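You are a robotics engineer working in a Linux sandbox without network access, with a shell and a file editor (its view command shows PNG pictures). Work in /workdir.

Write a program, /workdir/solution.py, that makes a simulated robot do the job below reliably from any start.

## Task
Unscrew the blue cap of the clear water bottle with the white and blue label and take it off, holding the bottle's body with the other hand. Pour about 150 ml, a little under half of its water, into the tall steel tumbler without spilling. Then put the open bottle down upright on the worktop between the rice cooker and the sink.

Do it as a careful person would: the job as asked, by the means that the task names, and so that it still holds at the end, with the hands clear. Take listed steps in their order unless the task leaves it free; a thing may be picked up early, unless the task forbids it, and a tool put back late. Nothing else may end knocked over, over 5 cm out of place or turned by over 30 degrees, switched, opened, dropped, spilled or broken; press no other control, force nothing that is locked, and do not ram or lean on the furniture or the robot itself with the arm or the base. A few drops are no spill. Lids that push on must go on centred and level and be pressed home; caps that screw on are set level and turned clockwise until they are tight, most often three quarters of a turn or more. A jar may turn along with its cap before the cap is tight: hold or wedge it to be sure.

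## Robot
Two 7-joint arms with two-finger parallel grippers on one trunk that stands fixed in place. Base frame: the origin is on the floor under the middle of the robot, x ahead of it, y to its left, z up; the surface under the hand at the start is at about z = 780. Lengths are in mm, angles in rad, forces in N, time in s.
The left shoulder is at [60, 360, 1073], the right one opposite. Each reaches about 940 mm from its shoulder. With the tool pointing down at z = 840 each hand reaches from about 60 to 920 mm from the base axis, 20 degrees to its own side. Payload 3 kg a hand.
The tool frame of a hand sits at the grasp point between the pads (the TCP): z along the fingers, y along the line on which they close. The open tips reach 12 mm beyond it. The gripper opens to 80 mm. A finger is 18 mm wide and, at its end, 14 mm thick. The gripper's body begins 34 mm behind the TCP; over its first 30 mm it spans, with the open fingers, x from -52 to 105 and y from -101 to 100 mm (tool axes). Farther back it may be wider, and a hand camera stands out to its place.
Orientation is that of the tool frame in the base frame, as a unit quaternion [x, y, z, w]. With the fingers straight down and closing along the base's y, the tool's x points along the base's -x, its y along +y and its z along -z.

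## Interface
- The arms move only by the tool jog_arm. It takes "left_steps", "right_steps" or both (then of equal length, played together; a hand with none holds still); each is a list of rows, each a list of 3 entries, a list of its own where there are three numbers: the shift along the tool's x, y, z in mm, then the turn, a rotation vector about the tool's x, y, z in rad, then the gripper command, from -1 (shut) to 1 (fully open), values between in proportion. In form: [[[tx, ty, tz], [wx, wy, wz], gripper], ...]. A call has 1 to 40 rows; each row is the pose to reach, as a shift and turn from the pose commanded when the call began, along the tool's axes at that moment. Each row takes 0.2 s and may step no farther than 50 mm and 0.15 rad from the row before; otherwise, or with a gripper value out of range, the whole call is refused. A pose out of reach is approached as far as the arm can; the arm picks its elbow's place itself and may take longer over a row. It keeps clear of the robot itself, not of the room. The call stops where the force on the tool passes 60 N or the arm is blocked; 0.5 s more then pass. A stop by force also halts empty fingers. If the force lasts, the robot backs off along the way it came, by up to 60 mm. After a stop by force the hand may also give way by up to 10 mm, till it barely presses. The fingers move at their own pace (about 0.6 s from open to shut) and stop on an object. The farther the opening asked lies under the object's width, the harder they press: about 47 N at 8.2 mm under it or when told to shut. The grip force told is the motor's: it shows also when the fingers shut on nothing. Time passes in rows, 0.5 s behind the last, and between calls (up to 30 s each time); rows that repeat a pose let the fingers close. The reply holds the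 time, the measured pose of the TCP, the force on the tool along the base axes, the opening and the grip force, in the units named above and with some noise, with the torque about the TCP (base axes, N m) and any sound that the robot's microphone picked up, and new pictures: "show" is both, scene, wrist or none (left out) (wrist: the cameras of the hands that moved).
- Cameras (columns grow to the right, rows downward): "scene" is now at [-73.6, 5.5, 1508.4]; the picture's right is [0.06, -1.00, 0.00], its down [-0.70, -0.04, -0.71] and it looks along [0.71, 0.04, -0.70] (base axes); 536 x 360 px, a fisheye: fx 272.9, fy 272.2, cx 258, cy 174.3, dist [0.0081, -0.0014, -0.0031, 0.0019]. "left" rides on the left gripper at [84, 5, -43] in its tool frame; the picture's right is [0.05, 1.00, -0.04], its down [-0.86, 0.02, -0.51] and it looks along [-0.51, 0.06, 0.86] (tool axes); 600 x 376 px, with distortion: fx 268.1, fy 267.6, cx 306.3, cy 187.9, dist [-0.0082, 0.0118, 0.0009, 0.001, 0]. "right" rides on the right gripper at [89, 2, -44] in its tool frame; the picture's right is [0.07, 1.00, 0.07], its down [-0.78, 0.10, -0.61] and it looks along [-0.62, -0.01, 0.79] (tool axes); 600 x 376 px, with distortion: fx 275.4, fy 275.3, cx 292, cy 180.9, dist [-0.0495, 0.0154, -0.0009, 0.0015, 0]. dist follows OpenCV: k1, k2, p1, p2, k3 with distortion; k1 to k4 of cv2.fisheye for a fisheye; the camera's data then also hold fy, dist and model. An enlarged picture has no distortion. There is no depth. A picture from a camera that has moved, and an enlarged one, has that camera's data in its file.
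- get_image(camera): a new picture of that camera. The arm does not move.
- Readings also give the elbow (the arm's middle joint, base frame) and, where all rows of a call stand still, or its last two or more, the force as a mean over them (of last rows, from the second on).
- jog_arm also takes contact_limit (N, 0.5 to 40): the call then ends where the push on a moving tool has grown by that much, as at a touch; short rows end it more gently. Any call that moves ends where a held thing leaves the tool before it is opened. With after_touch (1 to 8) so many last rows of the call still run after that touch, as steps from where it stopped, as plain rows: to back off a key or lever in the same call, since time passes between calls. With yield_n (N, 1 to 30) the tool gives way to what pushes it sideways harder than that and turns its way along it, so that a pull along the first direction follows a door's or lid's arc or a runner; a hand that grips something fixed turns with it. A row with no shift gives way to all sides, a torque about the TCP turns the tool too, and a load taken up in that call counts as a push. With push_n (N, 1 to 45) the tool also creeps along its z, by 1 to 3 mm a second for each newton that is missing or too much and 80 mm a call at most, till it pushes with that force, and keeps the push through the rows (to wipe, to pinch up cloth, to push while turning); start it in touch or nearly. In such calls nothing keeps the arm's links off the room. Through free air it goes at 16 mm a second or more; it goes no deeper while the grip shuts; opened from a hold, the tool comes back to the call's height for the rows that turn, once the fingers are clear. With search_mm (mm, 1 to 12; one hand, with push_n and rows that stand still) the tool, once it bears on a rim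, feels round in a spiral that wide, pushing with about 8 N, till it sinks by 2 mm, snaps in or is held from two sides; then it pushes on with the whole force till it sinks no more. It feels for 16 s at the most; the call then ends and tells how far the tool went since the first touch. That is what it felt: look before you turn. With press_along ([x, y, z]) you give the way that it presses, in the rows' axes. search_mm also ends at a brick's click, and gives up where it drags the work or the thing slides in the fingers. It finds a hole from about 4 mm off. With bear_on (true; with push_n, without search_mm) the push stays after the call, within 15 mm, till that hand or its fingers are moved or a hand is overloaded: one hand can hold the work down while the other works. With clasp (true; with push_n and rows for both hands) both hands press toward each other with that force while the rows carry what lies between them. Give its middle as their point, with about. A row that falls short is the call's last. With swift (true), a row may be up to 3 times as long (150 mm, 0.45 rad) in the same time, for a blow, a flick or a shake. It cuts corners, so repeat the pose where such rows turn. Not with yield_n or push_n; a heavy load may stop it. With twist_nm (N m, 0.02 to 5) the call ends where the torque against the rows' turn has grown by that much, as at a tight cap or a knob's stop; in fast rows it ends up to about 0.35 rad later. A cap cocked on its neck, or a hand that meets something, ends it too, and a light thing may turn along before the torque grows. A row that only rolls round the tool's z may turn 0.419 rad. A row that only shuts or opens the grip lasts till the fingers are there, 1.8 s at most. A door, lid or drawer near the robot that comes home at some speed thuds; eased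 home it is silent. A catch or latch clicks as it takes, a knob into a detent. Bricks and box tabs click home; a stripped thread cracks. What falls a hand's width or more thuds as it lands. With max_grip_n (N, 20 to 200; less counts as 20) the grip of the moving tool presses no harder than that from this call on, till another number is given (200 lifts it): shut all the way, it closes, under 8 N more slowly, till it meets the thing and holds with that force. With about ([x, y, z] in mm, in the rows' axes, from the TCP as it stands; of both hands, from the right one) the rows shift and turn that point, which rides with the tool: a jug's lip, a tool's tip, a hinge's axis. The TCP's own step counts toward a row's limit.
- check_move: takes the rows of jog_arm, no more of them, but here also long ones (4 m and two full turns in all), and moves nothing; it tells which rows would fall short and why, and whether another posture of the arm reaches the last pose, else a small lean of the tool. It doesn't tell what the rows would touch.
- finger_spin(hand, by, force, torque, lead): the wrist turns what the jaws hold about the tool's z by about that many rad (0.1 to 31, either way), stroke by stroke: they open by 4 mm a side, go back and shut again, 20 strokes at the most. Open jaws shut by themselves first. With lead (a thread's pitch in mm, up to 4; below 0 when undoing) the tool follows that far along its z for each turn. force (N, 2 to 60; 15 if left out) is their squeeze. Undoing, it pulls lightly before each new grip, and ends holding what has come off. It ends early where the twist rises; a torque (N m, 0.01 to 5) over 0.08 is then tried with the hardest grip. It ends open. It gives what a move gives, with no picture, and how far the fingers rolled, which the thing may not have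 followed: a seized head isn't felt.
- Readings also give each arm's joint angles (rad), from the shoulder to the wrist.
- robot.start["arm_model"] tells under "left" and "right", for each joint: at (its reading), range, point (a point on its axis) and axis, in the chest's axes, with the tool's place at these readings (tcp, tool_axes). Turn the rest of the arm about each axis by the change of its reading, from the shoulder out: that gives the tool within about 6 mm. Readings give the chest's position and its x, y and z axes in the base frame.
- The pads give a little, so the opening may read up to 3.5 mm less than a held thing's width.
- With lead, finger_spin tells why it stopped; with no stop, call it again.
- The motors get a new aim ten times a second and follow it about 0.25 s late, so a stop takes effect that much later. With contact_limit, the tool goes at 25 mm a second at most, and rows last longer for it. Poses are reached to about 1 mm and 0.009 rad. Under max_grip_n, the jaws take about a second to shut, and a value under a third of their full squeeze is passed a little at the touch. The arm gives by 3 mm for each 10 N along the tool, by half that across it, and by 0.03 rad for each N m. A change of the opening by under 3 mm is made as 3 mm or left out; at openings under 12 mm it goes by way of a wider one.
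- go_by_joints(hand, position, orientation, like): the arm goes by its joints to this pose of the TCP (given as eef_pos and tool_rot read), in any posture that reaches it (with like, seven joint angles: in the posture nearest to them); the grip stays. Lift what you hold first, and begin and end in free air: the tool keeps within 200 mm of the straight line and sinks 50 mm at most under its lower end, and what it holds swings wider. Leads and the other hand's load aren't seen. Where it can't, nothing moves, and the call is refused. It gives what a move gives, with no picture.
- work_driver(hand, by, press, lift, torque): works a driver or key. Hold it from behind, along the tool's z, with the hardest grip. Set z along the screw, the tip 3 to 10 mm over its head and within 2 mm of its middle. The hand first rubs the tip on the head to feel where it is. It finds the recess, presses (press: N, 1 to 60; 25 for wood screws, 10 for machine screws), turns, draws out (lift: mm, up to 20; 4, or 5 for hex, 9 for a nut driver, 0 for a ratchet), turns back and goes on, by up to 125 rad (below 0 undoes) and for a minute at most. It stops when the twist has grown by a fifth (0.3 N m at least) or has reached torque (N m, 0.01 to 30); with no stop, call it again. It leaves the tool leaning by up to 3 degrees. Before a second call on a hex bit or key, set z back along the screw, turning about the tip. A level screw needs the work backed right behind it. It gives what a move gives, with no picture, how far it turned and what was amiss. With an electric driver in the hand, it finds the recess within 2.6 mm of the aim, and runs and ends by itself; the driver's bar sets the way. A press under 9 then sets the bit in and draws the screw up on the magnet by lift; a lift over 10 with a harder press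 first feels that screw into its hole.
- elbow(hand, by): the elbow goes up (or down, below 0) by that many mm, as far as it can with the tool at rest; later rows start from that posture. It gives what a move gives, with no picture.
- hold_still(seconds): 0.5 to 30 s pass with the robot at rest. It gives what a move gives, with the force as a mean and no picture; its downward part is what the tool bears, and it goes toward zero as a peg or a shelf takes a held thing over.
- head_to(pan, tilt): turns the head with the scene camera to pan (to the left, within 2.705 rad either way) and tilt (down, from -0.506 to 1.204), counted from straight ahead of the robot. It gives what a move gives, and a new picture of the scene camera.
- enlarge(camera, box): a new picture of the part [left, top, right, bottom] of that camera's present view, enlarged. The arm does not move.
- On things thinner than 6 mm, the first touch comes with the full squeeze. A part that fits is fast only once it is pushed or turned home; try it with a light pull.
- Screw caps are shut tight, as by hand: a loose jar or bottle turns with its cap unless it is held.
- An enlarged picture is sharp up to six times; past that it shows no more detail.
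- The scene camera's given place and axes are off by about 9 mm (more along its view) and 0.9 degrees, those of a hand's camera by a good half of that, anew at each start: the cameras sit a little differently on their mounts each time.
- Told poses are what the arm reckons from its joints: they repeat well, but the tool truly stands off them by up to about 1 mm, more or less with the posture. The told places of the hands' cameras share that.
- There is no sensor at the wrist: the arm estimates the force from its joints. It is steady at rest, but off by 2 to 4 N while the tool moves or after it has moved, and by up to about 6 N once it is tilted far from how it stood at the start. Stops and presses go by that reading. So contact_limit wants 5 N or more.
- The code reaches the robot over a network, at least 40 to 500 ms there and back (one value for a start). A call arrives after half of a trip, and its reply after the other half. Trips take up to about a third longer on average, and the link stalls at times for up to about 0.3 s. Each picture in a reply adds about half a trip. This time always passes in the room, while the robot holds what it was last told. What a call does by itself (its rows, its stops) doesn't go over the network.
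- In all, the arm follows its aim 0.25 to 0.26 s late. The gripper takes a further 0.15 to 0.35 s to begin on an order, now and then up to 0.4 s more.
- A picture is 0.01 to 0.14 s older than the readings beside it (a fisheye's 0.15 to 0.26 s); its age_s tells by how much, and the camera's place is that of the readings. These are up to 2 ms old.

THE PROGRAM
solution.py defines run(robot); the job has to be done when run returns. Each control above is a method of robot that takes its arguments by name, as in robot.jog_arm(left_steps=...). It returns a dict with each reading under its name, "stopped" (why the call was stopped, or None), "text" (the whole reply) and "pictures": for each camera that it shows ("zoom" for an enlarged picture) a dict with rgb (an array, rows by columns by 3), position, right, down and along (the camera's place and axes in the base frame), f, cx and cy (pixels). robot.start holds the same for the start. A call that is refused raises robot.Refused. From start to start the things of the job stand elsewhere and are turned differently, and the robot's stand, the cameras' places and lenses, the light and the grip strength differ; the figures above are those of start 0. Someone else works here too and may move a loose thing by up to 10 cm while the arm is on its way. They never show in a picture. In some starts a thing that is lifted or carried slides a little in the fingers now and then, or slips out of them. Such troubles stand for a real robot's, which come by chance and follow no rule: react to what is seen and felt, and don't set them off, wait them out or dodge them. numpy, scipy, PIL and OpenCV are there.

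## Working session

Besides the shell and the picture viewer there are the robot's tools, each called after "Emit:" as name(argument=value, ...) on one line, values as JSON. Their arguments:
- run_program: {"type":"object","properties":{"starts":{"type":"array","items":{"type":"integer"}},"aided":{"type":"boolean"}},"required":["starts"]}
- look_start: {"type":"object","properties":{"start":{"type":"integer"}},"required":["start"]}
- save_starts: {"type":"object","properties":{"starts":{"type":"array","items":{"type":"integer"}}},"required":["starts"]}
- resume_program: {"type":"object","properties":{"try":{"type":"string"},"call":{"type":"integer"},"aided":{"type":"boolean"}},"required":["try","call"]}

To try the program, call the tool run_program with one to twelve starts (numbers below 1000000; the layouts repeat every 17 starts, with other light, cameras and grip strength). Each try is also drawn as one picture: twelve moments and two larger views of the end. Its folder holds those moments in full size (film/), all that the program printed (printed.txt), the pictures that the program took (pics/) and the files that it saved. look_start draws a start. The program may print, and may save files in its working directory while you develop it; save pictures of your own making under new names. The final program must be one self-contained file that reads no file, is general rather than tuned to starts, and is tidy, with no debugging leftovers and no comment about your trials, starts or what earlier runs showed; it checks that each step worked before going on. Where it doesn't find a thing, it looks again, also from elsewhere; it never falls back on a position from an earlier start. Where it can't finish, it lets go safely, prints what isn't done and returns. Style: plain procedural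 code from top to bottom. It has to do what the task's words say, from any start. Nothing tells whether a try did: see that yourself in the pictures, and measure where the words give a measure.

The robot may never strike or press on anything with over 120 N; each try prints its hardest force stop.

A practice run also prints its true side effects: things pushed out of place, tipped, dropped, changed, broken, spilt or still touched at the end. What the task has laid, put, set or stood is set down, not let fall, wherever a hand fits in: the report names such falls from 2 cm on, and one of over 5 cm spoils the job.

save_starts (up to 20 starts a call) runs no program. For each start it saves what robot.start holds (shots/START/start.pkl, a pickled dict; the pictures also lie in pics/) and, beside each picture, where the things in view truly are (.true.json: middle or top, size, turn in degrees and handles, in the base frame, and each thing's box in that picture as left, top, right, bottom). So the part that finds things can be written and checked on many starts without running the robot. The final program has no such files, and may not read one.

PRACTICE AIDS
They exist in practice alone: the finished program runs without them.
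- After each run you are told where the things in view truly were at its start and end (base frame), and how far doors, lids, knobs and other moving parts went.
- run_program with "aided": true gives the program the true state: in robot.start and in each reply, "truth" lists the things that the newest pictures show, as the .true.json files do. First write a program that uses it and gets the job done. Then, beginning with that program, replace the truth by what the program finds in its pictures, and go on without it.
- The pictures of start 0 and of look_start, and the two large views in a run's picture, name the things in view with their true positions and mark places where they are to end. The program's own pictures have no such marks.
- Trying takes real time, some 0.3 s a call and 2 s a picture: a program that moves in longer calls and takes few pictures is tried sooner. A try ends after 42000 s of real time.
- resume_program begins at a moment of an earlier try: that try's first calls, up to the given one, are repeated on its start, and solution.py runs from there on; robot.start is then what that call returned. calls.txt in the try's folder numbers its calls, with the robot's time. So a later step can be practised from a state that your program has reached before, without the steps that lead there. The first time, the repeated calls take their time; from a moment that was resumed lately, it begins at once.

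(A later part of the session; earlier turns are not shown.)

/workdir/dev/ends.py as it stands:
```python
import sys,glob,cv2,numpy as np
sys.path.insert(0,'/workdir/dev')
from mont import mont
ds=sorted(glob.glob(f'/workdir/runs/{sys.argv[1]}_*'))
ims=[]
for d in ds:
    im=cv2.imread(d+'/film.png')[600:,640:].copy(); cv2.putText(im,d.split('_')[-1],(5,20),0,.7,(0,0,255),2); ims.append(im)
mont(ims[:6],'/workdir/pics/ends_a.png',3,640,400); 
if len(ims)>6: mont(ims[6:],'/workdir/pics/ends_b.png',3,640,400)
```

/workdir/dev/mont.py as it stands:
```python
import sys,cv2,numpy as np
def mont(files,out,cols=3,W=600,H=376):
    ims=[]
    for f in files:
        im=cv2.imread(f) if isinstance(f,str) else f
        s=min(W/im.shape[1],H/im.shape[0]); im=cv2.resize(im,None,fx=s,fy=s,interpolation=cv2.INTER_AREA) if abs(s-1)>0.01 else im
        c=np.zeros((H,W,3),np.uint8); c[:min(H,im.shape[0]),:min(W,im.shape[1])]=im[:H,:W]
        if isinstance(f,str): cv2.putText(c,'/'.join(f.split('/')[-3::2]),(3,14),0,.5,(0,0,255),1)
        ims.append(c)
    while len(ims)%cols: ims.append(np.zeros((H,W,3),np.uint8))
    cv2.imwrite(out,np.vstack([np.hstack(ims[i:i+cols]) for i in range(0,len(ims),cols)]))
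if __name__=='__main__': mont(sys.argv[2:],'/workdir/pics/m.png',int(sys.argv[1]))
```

View /workdir/pics/dropmap.png

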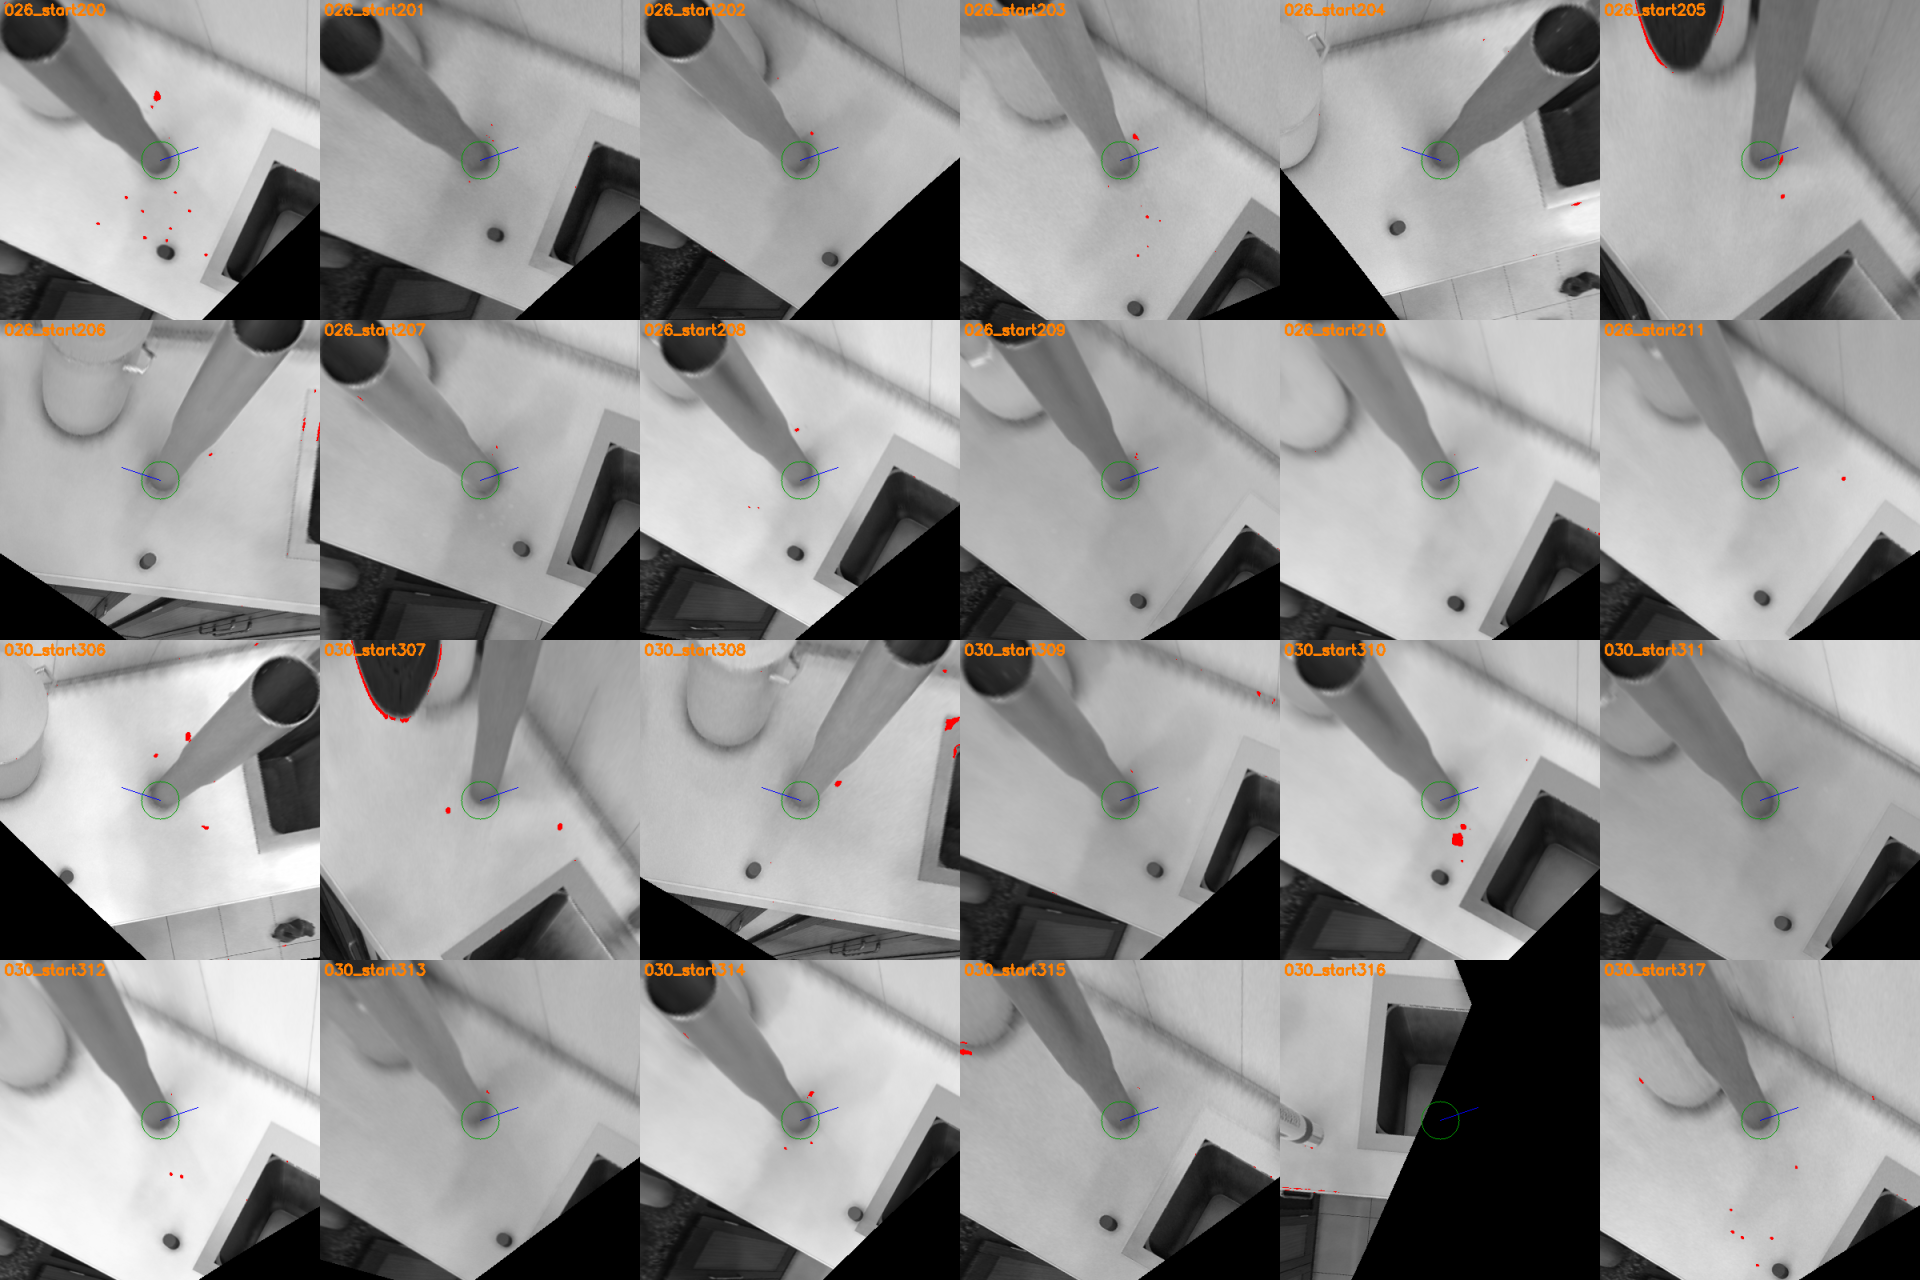

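Emit:
run_program(starts=[318,319,320,321,322,5001,7777,12345,40404,98765,250001,777777])

```text
start 318: the program ran to its end; ended at 171 s after 114 calls; force stops 0; side effects: none; picture: runs/031_start318/film.png
truly, at the start (base frame, mm): water bottle middle [707.0, 43.0, 889.0], turned -2.0 degrees; steel tumbler middle [836.0, 317.0, 881.0], turned 162.0 degrees; back worktop top [700.0, 346.0, 786.0], turned -83.0 degrees; water bottle cap middle [707.0, 43.0, 989.0], turned -2.0 degrees
truly, at the end (base frame, mm): water bottle middle [652.0, 344.0, 889.0], turned 15.0 degrees; steel tumbler middle [836.0, 317.0, 881.0], turned 162.0 degrees; back worktop top [700.0, 346.0, 786.0], turned -83.0 degrees; water bottle cap middle [713.0, -38.0, 793.0], turned -135.0 degrees
truly, parts that move: rice cooker cook lever slides from 0 (shut) to 16 (open) mm: -0 at the start, -0 to -0 on the way, -0 at the end; sink cupboard left door turns from 0 (shut) to 100 (open) degrees: 0 at the start, 0 to 0 on the way, 0 at the end
Done: poured about 147 ml.

start 319: the program ran to its end; ended at 164 s after 113 calls; force stops 0; side effects: none; picture: runs/031_start319/film.png
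truly, at the start (base frame, mm): water bottle middle [705.0, -72.0, 881.0], turned 178.0 degrees; steel tumbler middle [919.0, 59.0, 872.0], turned 28.0 degrees; back worktop top [774.0, 232.0, 777.0], turned -94.0 degrees; water bottle cap middle [705.0, -72.0, 981.0], turned 178.0 degrees
truly, at the end (base frame, mm): water bottle middle [734.0, 262.0, 881.0], turned -169.0 degrees; steel tumbler middle [919.0, 59.0, 872.0], turned 28.0 degrees; back worktop top [774.0, 232.0, 777.0], turned -94.0 degrees; water bottle cap middle [675.0, -145.0, 785.0], turned -103.0 degrees
truly, parts that move: rice cooker cook lever slides from 0 (shut) to 16 (open) mm: -0 at the start, -0 to -0 on the way, -0 at the end
Trouble: the cap slipped out of the fingers.
Done: poured about 143 ml.

start 320: the program ran to its end; ended at 123 s after 112 calls; force stops 0; side effects: none; picture: runs/031_start320/film.png
truly, at the start (base frame, mm): water bottle middle [626.0, 10.0, 879.0], turned -99.0 degrees; steel tumbler middle [830.0, 145.0, 870.0], turned -110.0 degrees; back worktop top [687.0, 299.0, 775.0], turned -85.0 degrees; water bottle cap middle [626.0, 10.0, 979.0], turned -99.0 degrees
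truly, at the end (base frame, mm): water bottle middle [645.0, 327.0, 879.0], turned -78.0 degrees; steel tumbler middle [830.0, 145.0, 870.0], turned -110.0 degrees; back worktop top [687.0, 299.0, 775.0], turned -85.0 degrees; water bottle cap middle [673.0, 9.0, 783.0], turned -49.0 degrees
truly, parts that move: rice cooker cook lever slides from 0 (shut) to 16 (open) mm: -0 at the start, -0 to -0 on the way, -0 at the end; sink cupboard left door turns from 0 (shut) to 100 (open) degrees: 0 at the start, 0 to 0 on the way, 0 at the end
Done: poured about 153 ml.

start 321: the program ran to its end; ended at 151 s after 110 calls; force stops 0; side effects: none; picture: runs/031_start321/film.png
truly, at the start (base frame, mm): water bottle middle [737.0, -71.0, 876.0], turned 12.0 degrees; steel tumbler middle [874.0, 143.0, 868.0], turned -20.0 degrees; back worktop top [748.0, 216.0, 773.0], turned -95.0 degrees; water bottle cap middle [737.0, -71.0, 976.0], turned 12.0 degrees
truly, at the end (base frame, mm): water bottle middle [706.0, 242.0, 876.0], turned 26.0 degrees; steel tumbler middle [874.0, 143.0, 868.0], turned -20.0 degrees; back worktop top [748.0, 216.0, 773.0], turned -95.0 degrees; water bottle cap middle [670.0, -94.0, 780.0], turned -117.0 degrees
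truly, parts that move: rice cooker cook lever slides from 0 (shut) to 16 (open) mm: -0 at the start, -0 to -0 on the way, -0 at the end; sink cupboard left door turns from 0 (shut) to 100 (open) degrees: 0 at the start, 0 to 0 on the way, 0 at the end
Done: poured about 155 ml.

start 322: the program ran to its end; ended at 146 s after 112 calls; force stops 0; side effects: none; picture: runs/031_start322/film.png
truly, at the start (base frame, mm): water bottle middle [693.0, -85.0, 880.0], turned -155.0 degrees; steel tumbler middle [972.0, 137.0, 871.0], turned 13.0 degrees; back worktop top [740.0, 214.0, 776.0], turned -92.0 degrees; water bottle cap middle [693.0, -85.0, 979.0], turned -155.0 degrees
truly, at the end (base frame, mm): water bottle middle [696.0, 240.0, 880.0], turned -141.0 degrees; steel tumbler middle [972.0, 137.0, 871.0], turned 13.0 degrees; back worktop top [740.0, 214.0, 776.0], turned -92.0 degrees; water bottle cap middle [689.0, -93.0, 784.0], turned 72.0 degrees
truly, parts that move: rice cooker cook lever slides from 0 (shut) to 16 (open) mm: -0 at the start, -0 to -0 on the way, -0 at the end; sink cupboard left door turns from 0 (shut) to 100 (open) degrees: 0 at the start, 0 to 0 on the way, 0 at the end
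Done: poured about 139 ml.

start 5001: the program ran to its end; ended at 432 s after 314 calls; force stops 0; side effects: none; picture: runs/031_start5001/film.png
truly, at the start (base frame, mm): water bottle middle [768.0, -89.0, 874.0], turned 34.0 degrees; steel tumbler middle [898.0, 68.0, 865.0], turned 32.0 degrees; back worktop top [803.0, 234.0, 770.0], turned -89.0 degrees; water bottle cap middle [768.0, -89.0, 974.0], turned 34.0 degrees
truly, at the end (base frame, mm): water bottle middle [771.0, 243.0, 874.0], turned 27.0 degrees; steel tumbler middle [898.0, 68.0, 865.0], turned 32.0 degrees; back worktop top [803.0, 234.0, 770.0], turned -89.0 degrees; water bottle cap middle [773.0, -86.0, 778.0], turned -95.0 degrees
truly, parts that move: rice cooker cook lever slides from 0 (shut) to 16 (open) mm: -0 at the start, -0 to -0 on the way, -0 at the end; sink cupboard left door turns from 0 (shut) to 100 (open) degrees: 0 at the start, 0 to 0 on the way, 0 at the end
Trouble: the bottle slid in the fingers.
Trouble: the cap clings to a finger.
Trouble: the bottle slid in the fingers.
Trouble: the bottle slid in the fingers.
Done: poured about 143 ml.

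start 7777: the program ran to its end; ended at 181 s after 143 calls; force stops 0; side effects: none; picture: runs/031_start7777/film.png
truly, at the start (base frame, mm): water bottle middle [715.0, -2.0, 876.0], turned 175.0 degrees; steel tumbler middle [829.0, 181.0, 867.0], turned -39.0 degrees; back worktop top [721.0, 300.0, 772.0], turned -86.0 degrees; water bottle cap middle [715.0, -2.0, 975.0], turned 175.0 degrees
truly, at the end (base frame, mm): water bottle middle [675.0, 316.0, 876.0], turned -164.0 degrees; steel tumbler middle [829.0, 181.0, 867.0], turned -39.0 degrees; back worktop top [721.0, 300.0, 772.0], turned -86.0 degrees; water bottle cap middle [700.0, -15.0, 780.0], turned 50.0 degrees
truly, parts that move: rice cooker cook lever slides from 0 (shut) to 16 (open) mm: -0 at the start, -0 to -0 on the way, -0 at the end; sink cupboard left door turns from 0 (shut) to 100 (open) degrees: 0 at the start, 0 to 0 on the way, 0 at the end
Trouble: the bottle slid in the fingers.
Done: poured about 138 ml.

start 12345: the program ran to its end; ended at 138 s after 113 calls; force stops 0; side effects: none; picture: runs/031_start12345/film.png
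truly, at the start (base frame, mm): water bottle middle [768.0, -89.0, 874.0], turned 34.0 degrees; steel tumbler middle [898.0, 68.0, 865.0], turned 32.0 degrees; back worktop top [803.0, 234.0, 770.0], turned -89.0 degrees; water bottle cap middle [768.0, -89.0, 974.0], turned 34.0 degrees
truly, at the end (base frame, mm): water bottle middle [764.0, 248.0, 874.0], turned 43.0 degrees; steel tumbler middle [898.0, 68.0, 865.0], turned 32.0 degrees; back worktop top [803.0, 234.0, 770.0], turned -89.0 degrees; water bottle cap middle [768.0, -85.0, 778.0], turned -98.0 degrees
truly, parts that move: rice cooker cook lever slides from 0 (shut) to 16 (open) mm: -0 at the start, -0 to -0 on the way, -0 at the end; sink cupboard left door turns from 0 (shut) to 100 (open) degrees: 0 at the start, 0 to 0 on the way, 0 at the end
Done: poured about 146 ml.

start 40404: the program ran to its end; ended at 190 s after 144 calls; force stops 0; side effects: none; picture: runs/031_start40404/film.png
truly, at the start (base frame, mm): water bottle middle [707.0, 43.0, 889.0], turned -2.0 degrees; steel tumbler middle [836.0, 317.0, 881.0], turned 162.0 degrees; back worktop top [700.0, 346.0, 786.0], turned -83.0 degrees; water bottle cap middle [707.0, 43.0, 989.0], turned -2.0 degrees
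truly, at the end (base frame, mm): water bottle middle [659.0, 362.0, 889.0], turned 20.0 degrees; steel tumbler middle [836.0, 317.0, 881.0], turned 162.0 degrees; back worktop top [700.0, 346.0, 786.0], turned -83.0 degrees; water bottle cap middle [712.0, -2.0, 793.0], turned -127.0 degrees
truly, parts that move: rice cooker cook lever slides from 0 (shut) to 16 (open) mm: -0 at the start, -0 to -0 on the way, -0 at the end; sink cupboard left door turns from 0 (shut) to 100 (open) degrees: 0 at the start, 0 to 0 on the way, 0 at the end
Trouble: the bottle slid in the fingers.
Done: poured about 143 ml.

start 98765: the program ran to its end; ended at 144 s after 111 calls; force stops 0; side effects: none; picture: runs/031_start98765/film.png
truly, at the start (base frame, mm): water bottle middle [707.0, 43.0, 889.0], turned -2.0 degrees; steel tumbler middle [836.0, 317.0, 881.0], turned 162.0 degrees; back worktop top [700.0, 346.0, 786.0], turned -83.0 degrees; water bottle cap middle [707.0, 43.0, 989.0], turned -2.0 degrees
truly, at the end (base frame, mm): water bottle middle [658.0, 371.0, 889.0], turned 17.0 degrees; steel tumbler middle [836.0, 317.0, 881.0], turned 162.0 degrees; back worktop top [700.0, 346.0, 786.0], turned -83.0 degrees; water bottle cap middle [698.0, 8.0, 793.0], turned -132.0 degrees
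truly, parts that move: rice cooker cook lever slides from 0 (shut) to 16 (open) mm: -0 at the start, -0 to -0 on the way, -0 at the end; sink cupboard left door turns from 0 (shut) to 100 (open) degrees: 0 at the start, 0 to 0 on the way, 0 at the end
Done: poured about 140 ml.

start 250001: the program ran to its end; ended at 140 s after 111 calls; force stops 0; side effects: none; picture: runs/031_start250001/film.png
truly, at the start (base frame, mm): water bottle middle [693.0, -85.0, 880.0], turned -155.0 degrees; steel tumbler middle [972.0, 137.0, 871.0], turned 13.0 degrees; back worktop top [740.0, 214.0, 776.0], turned -92.0 degrees; water bottle cap middle [693.0, -85.0, 979.0], turned -155.0 degrees
truly, at the end (base frame, mm): water bottle middle [704.0, 223.0, 880.0], turned -142.0 degrees; steel tumbler middle [972.0, 137.0, 871.0], turned 13.0 degrees; back worktop top [740.0, 214.0, 776.0], turned -92.0 degrees; water bottle cap middle [697.0, -109.0, 784.0], turned 74.0 degrees
truly, parts that move: rice cooker cook lever slides from 0 (shut) to 16 (open) mm: -0 at the start, -0 to -0 on the way, -0 at the end; sink cupboard left door turns from 0 (shut) to 100 (open) degrees: 0 at the start, 0 to 0 on the way, 0 at the end
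Done: poured about 150 ml.

start 777777: the program ran to its end; ended at 173 s after 144 calls; force stops 0; side effects: none; picture: runs/031_start777777/film.png
truly, at the start (base frame, mm): water bottle middle [664.0, -36.0, 879.0], turned 157.0 degrees; steel tumbler middle [779.0, 158.0, 870.0], turned 164.0 degrees; back worktop top [719.0, 246.0, 775.0], turned -90.0 degrees; water bottle cap middle [664.0, -36.0, 978.0], turned 157.0 degrees
truly, at the end (base frame, mm): water bottle middle [675.0, 270.0, 879.0], turned 161.0 degrees; steel tumbler middle [779.0, 158.0, 870.0], turned 164.0 degrees; back worktop top [719.0, 246.0, 775.0], turned -90.0 degrees; water bottle cap middle [679.0, -3.0, 783.0], turned 30.0 degrees
truly, parts that move: rice cooker cook lever slides from 0 (shut) to 16 (open) mm: -0 at the start, -0 to -0 on the way, -0 at the end
Trouble: the bottle slid in the fingers.
Done: poured about 156 ml.
```

```bash
cd /workdir && python3 dev/ends.py 031; sed -n 58,90p runs/031_start319/calls.txt | tr '\n' ';'; echo; ls runs/031_start319/pics | grep png | tr '\n' ' '; echo; echo; cat runs/031_start5001/calls.txt | sed -n 55,320p | tr '\n' ';' | sed 's/ s / /g'; echo; ls runs/031_start5001/pics | grep png | tr '\n' ' '
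```

```text
58 48.0 s enlarge;59 49.9 s jog_arm;60 73.8 s finger_spin;61 75.8 s jog_arm;62 78.8 s jog_arm;63 80.3 s jog_arm;64 82.0 s hold_still;65 82.3 s get_image;66 87.6 s jog_arm;67 89.4 s hold_still;68 89.6 s get_image;69 91.8 s jog_arm;70 95.4 s jog_arm;71 98.1 s jog_arm;72 99.9 s jog_arm;73 101.9 s jog_arm;74 102.2 s get_image;75 102.5 s get_image;76 105.3 s jog_arm;77 105.6 s get_image;78 107.7 s jog_arm;79 107.9 s get_image;80 108.3 s enlarge;81 109.8 s jog_arm;82 111.6 s hold_still;83 111.9 s get_image;84 115.4 s jog_arm;85 117.2 s hold_still;86 117.4 s get_image;87 118.1 s get_image;88 118.5 s enlarge;89 119.0 s get_image;90 119.4 s enlarge;
000_left.png 000_right.png 000_scene.png 001_scene.png 002_zoom.png 003_scene.png 004_zoom.png 005_zoom.png 006_left.png 007_zoom.png 008_left.png 009_zoom.png 010_right.png 011_zoom.png 012_right.png 013_zoom.png 014_scene.png 015_scene.png 016_scene.png 020_left.png 021_zoom.png 022_left.png 024_left.png 025_zoom.png 026_left.png 027_zoom.png 030_left.png 031_zoom.png 032_left.png 033_zoom.png 038_left.png 039_zoom.png 041_right.png 042_zoom.png 043_right.png 044_zoom.png 045_left.png 046_zoom.png 048_left.png 049_zoom.png 052_right.png 053_zoom.png 055_left.png 058_left.png 060_right.png 061_zoom.png 064_right.png 065_zoom.png 074_left.png 078_left.png 086_scene.png 087_right.png 089_right.png 092_right.png 093_zoom.png 096_left.png 100_left.png 101_left.png 102_zoom.png 103_right.png 104_zoom.png 107_right.png 108_zoom.png 114_left.png 115_right.png 116_zoom.png 120_left.png 125_left.png 127_left.png 131_left.png 132_zoom.png 

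55 53.6 jog_arm;56 53.9 get_image;57 54.4 enlarge;58 56.5 jog_arm;59 82.5 finger_spin;60 84.5 jog_arm;61 87.5 jog_arm;62 89.6 jog_arm;63 91.4 hold_still;64 91.8 get_image;65 94.1 hold_still;66 94.4 get_image;67 97.2 jog_arm;68 99.6 jog_arm;69 104.7 jog_arm;70 105.0 get_image;71 106.7 jog_arm;72 107.0 get_image;73 109.3 jog_arm;74 111.1 jog_arm;75 111.5 get_image;76 112.0 enlarge;77 113.2 jog_arm;78 113.6 get_image;79 114.1 enlarge;80 114.6 get_image;81 115.2 enlarge;82 115.7 get_image;83 116.3 enlarge;84 116.7 get_image;85 117.3 enlarge;86 119.9 jog_arm;87 120.3 get_image;88 120.8 enlarge;89 122.6 jog_arm;90 123.0 get_image;91 123.5 enlarge;92 125.5 jog_arm;93 125.9 get_image;94 128.4 jog_arm;95 128.7 get_image;96 131.0 jog_arm;97 132.8 hold_still;98 133.1 get_image;99 138.0 jog_arm;100 139.8 hold_still;101 140.1 get_image;102 141.6 jog_arm;103 145.4 jog_arm;104 151.1 jog_arm;105 153.7 jog_arm;106 155.4 jog_arm;107 155.7 get_image;108 157.1 jog_arm;109 157.5 get_image;110 159.5 jog_arm;111 159.8 get_image;112 161.4 jog_arm;113 161.7 get_image;114 164.1 jog_arm;115 164.4 get_image;116 166.0 jog_arm;117 166.4 get_image;118 168.8 jog_arm;119 169.1 get_image;120 170.7 jog_arm;121 171.1 get_image;122 173.3 jog_arm;123 173.7 get_image;124 175.4 jog_arm;125 175.7 get_image;126 178.0 jog_arm;127 178.3 get_image;128 180.1 jog_arm;129 180.5 get_image;130 182.8 jog_arm;131 184.9 jog_arm;132 186.4 jog_arm;133 188.2 hold_still;134 188.6 get_image;135 189.4 get_image;136 191.7 jog_arm;137 193.6 hold_still;138 193.9 get_image;139 196.1 jog_arm;140 197.9 hold_still;141 198.3 get_image;142 200.0 jog_arm;143 203.9 jog_arm;144 209.8 jog_arm;145 210.1 get_image;146 212.0 jog_arm;147 212.4 get_image;148 214.7 jog_arm;149 216.6 jog_arm;150 216.9 get_image;151 217.6 enlarge;152 221.8 jog_arm;153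 222.1 get_image;154 222.6 enlarge;155 223.2 get_image;156 223.7 get_image;157 224.3 enlarge;158 224.8 get_image;159 225.3 enlarge;160 228.0 jog_arm;161 228.3 get_image;162 228.9 enlarge;163 230.7 jog_arm;164 231.1 get_image;165 233.1 jog_arm;166 233.4 get_image;167 236.1 jog_arm;168 236.4 get_image;169 239.4 jog_arm;170 239.7 get_image;171 240.2 enlarge;172 242.3 jog_arm;173 244.2 hold_still;174 244.5 get_image;175 246.8 hold_still;176 247.2 get_image;177 249.8 jog_arm;178 252.2 jog_arm;179 258.0 jog_arm;180 258.3 get_image;181 260.2 jog_arm;182 260.6 get_image;183 262.9 jog_arm;184 264.8 jog_arm;185 265.1 get_image;186 265.7 enlarge;187 267.7 jog_arm;188 268.0 get_image;189 268.6 enlarge;190 269.1 get_image;191 269.6 enlarge;192 270.1 get_image;193 270.6 enlarge;194 271.1 get_image;195 271.6 enlarge;196 274.2 jog_arm;197 274.6 get_image;198 275.2 enlarge;199 276.8 jog_arm;200 277.1 get_image;201 277.6 enlarge;202 279.6 jog_arm;203 280.0 get_image;204 282.7 jog_arm;205 283.0 get_image;206 285.1 jog_arm;207 285.5 get_image;208 286.2 enlarge;209 287.8 jog_arm;210 289.7 hold_still;211 290.0 get_image;212 293.8 jog_arm;213 295.6 hold_still;214 296.0 get_image;215 296.8 get_image;216 297.3 enlarge;217 297.8 get_image;218 298.3 enlarge;219 301.3 jog_arm;220 301.6 get_image;221 302.2 enlarge;222 304.2 jog_arm;223 312.9 jog_arm;224 316.7 jog_arm;225 318.5 hold_still;226 318.8 get_image;227 319.7 get_image;228 320.2 enlarge;229 322.8 jog_arm;230 324.6 hold_still;231 324.9 get_image;232 328.0 jog_arm;233 331.9 jog_arm;234 336.7 jog_arm;235 337.1 get_image;236 339.0 jog_arm;237 339.3 get_image;238 341.6 jog_arm;239 343.6 jog_arm;240 344.0 get_image;241 344.6 enlarge;242 346.6 jog_arm;243 346.9 get_image;244 347.4 enlarge;245 347.9 get_image;246 348.5 enlarge;247 349.0 get_image;248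 349.6 enlarge;249 350.1 get_image;250 350.6 enlarge;251 353.5 jog_arm;252 353.9 get_image;253 354.4 enlarge;254 356.0 jog_arm;255 356.3 get_image;256 356.9 enlarge;257 358.9 jog_arm;258 359.3 get_image;259 362.0 jog_arm;260 362.3 get_image;261 363.1 get_image;262 363.6 enlarge;263 365.8 jog_arm;264 367.6 hold_still;265 368.0 get_image;266 370.3 hold_still;267 370.7 get_image;268 372.8 jog_arm;269 373.8 jog_arm;270 379.3 jog_arm;271 379.7 get_image;272 381.6 jog_arm;273 381.9 get_image;274 384.2 jog_arm;275 386.2 jog_arm;276 386.6 get_image;277 387.1 enlarge;278 388.3 jog_arm;279 388.7 get_image;280 389.2 enlarge;281 389.7 get_image;282 390.2 enlarge;283 390.8 get_image;284 391.3 enlarge;285 391.8 get_image;286 392.3 enlarge;287 394.9 jog_arm;288 395.3 get_image;289 395.9 enlarge;290 397.7 jog_arm;291 398.1 get_image;292 398.6 enlarge;293 400.6 jog_arm;294 400.9 get_image;295 403.5 jog_arm;296 403.8 get_image;297 404.6 get_image;298 405.1 enlarge;299 406.8 jog_arm;300 408.6 hold_still;301 408.9 get_image;302 411.3 jog_arm;303 413.2 hold_still;304 413.5 get_image;305 415.0 jog_arm;306 419.1 jog_arm;307 424.2 jog_arm;308 424.5 get_image;309 426.2 jog_arm;310 426.6 get_image;311 428.9 jog_arm;312 430.9 jog_arm;313 431.2 get_image;314 431.7 enlarge;
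000_left.png 000_right.png 000_scene.png 001_scene.png 002_zoom.png 003_scene.png 004_zoom.png 005_left.png 006_zoom.png 007_left.png 008_zoom.png 009_right.png 010_zoom.png 011_right.png 012_zoom.png 013_scene.png 014_scene.png 015_scene.png 019_left.png 020_zoom.png 021_left.png 023_left.png 024_zoom.png 025_left.png 027_zoom.png 029_left.png 030_zoom.png 031_left.png 032_zoom.png 038_left.png 039_zoom.png 040_right.png 041_zoom.png 042_right.png 043_zoom.png 044_left.png 045_zoom.png 048_left.png 049_zoom.png 051_right.png 052_zoom.png 055_left.png 057_left.png 060_right.png 061_zoom.png 063_right.png 064_zoom.png 074_left.png 076_left.png 082_left.png 084_left.png 088_left.png 089_zoom.png 091_left.png 092_zoom.png 093_right.png 094_zoom.png 095_right.png 096_zoom.png 097_left.png 098_zoom.png 101_left.png 102_zoom.png 104_right.png 105_zoom.png 108_left.png 110_left.png 114_left.png 118_left.png 126_right.png 128_right.png 130_right.png 132_right.png 135_right.png 137_right.png 139_right.png 141_right.png 144_right.png 146_right.png 148_right.png 150_right.png 156_left.png 157_right.png 161_left.png 164_left.png 169_left.png 171_left.png 175_left.png 176_zoom.png 178_left.png 179_zoom.png 180_right.png 181_right.png 182_zoom.png 183_left.png 184_zoom.png 187_left.png 188_zoom.png 190_right.png 192_left.png 194_left.png 196_right.png 197_zoom.png 201_left.png 203_left.png 208_left.png 210_left.png 213_left.png 214_zoom.png 216_left.png 217_zoom.png 218_right.png 219_zoom.png 220_right.png 221_zoom.png 222_left.png 223_zoom.png 226_left.png 227_zoom.png 229_right.png 230_zoom.png 232_left.png 234_left.png 236_right.png 237_zoom.png 241_left.png 244_left.png 245_left.png 246_zoom.png 247_right.png 248_zoom.png 251_right.png 252_zoom.png 258_left.png 259_right.png 260_zoom.png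 263_left.png 268_left.png 270_left.png 273_left.png 274_zoom.png 276_left.png 277_zoom.png 278_right.png 279_zoom.png 280_right.png 281_zoom.png 282_left.png 283_zoom.png 285_left.png 286_zoom.png 289_right.png 290_zoom.png 292_left.png 294_left.png 295_right.png 296_zoom.png 299_left.png 301_left.png 306_left.png 308_left.png 311_left.png 312_zoom.png 314_left.png 315_zoom.png 316_right.png 317_zoom.png 318_right.png 319_zoom.png 320_left.png 321_zoom.png 324_left.png 325_zoom.png 327_right.png 328_zoom.png 330_left.png 332_left.png 333_right.png 334_zoom.png 337_left.png 340_left.png 345_left.png 347_left.png 350_left.png 351_zoom.png 
```

View /workdir/pics/ends_a.png

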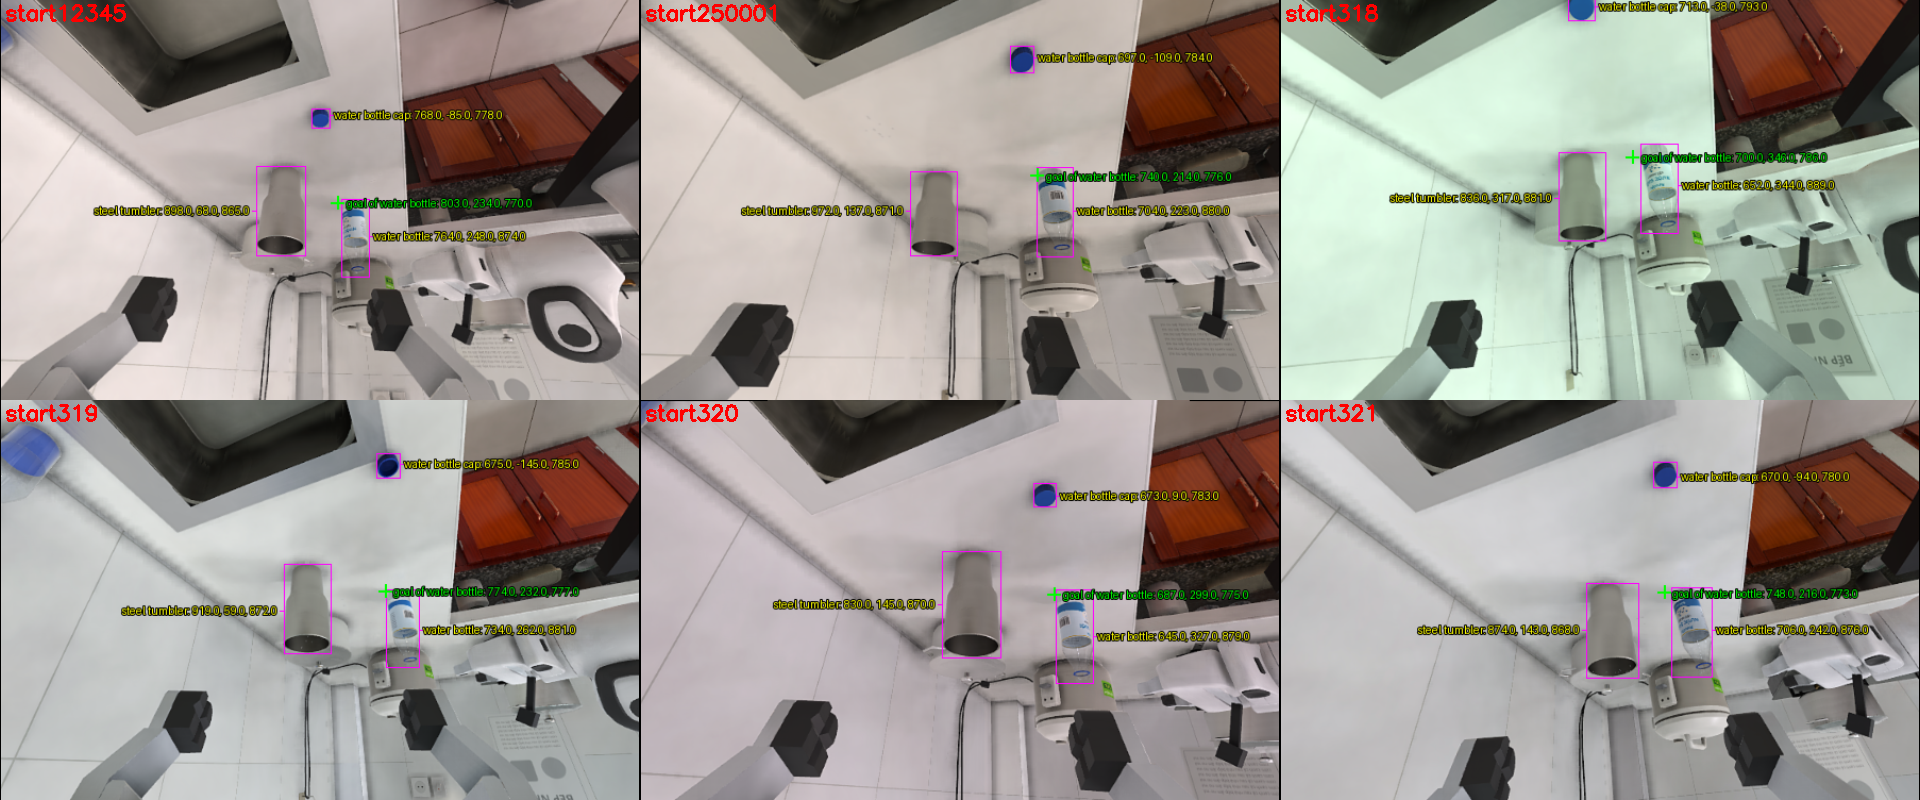

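View /workdir/pics/ends_b.png

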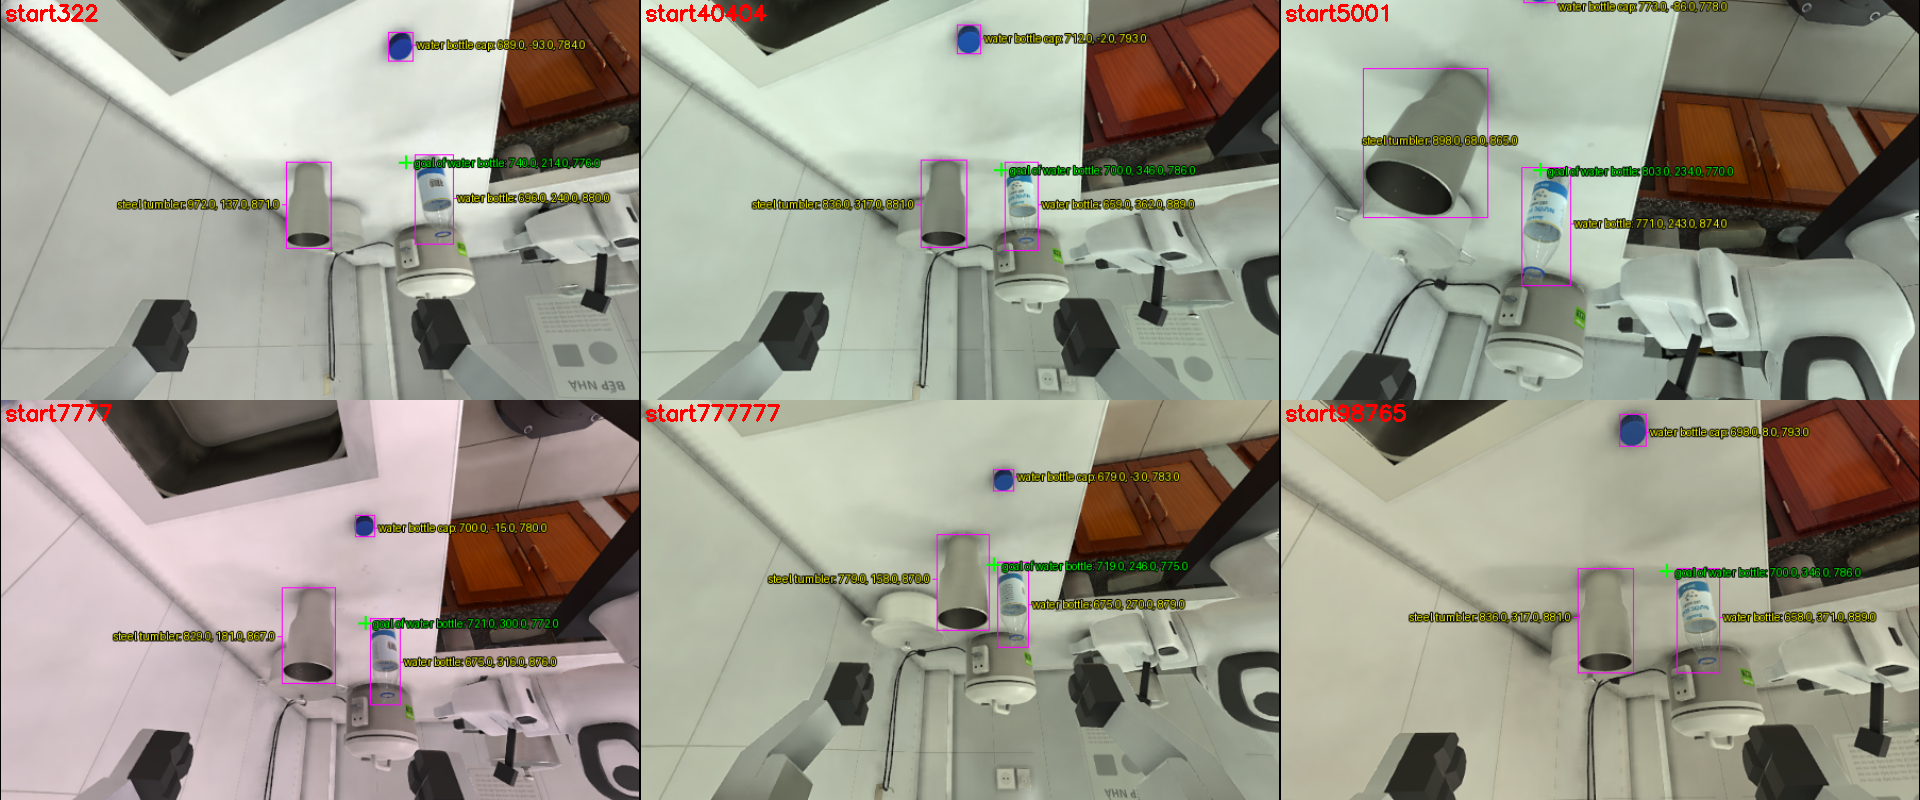

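```bash
cd /workdir && cat dev/mont.py; python3 - <<'E'
import cv2,numpy as np,glob,sys
sys.path.insert(0,'dev')
from mont import mont
def m(d,ns,out,cols):
    ims=[]
    for n in ns:
        f=glob.glob(f'runs/{d}/pics/{n:03d}_*.png')[0]
        im=cv2.resize(cv2.imread(f),(480,300)); cv2.putText(im,f.split('/')[-1],(5,20),0,.6,(0,0,255),2); ims.append(im)
    mont(ims,out,cols,480,300)
m('031_start5001',[126,128,130,132,135,137,139,141,144,146,148,150,157,180,181,182],'pics/a.png',4)
m('031_start5001',[258,259,263,268,270,273,274,276,277,278,279,285,292,294,299,301],'pics/b.png',4)
E
```

```text
import sys,cv2,numpy as np
def mont(files,out,cols=3,W=600,H=376):
    ims=[]
    for f in files:
        im=cv2.imread(f) if isinstance(f,str) else f
        s=min(W/im.shape[1],H/im.shape[0]); im=cv2.resize(im,None,fx=s,fy=s,interpolation=cv2.INTER_AREA) if abs(s-1)>0.01 else im
        c=np.zeros((H,W,3),np.uint8); c[:min(H,im.shape[0]),:min(W,im.shape[1])]=im[:H,:W]
        if isinstance(f,str): cv2.putText(c,'/'.join(f.split('/')[-3::2]),(3,14),0,.5,(0,0,255),1)
        ims.append(c)
    while len(ims)%cols: ims.append(np.zeros((H,W,3),np.uint8))
    cv2.imwrite(out,np.vstack([np.hstack(ims[i:i+cols]) for i in range(0,len(ims),cols)]))
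if __name__=='__main__': mont(sys.argv[2:],'/workdir/pics/m.png',int(sys.argv[1]))
```

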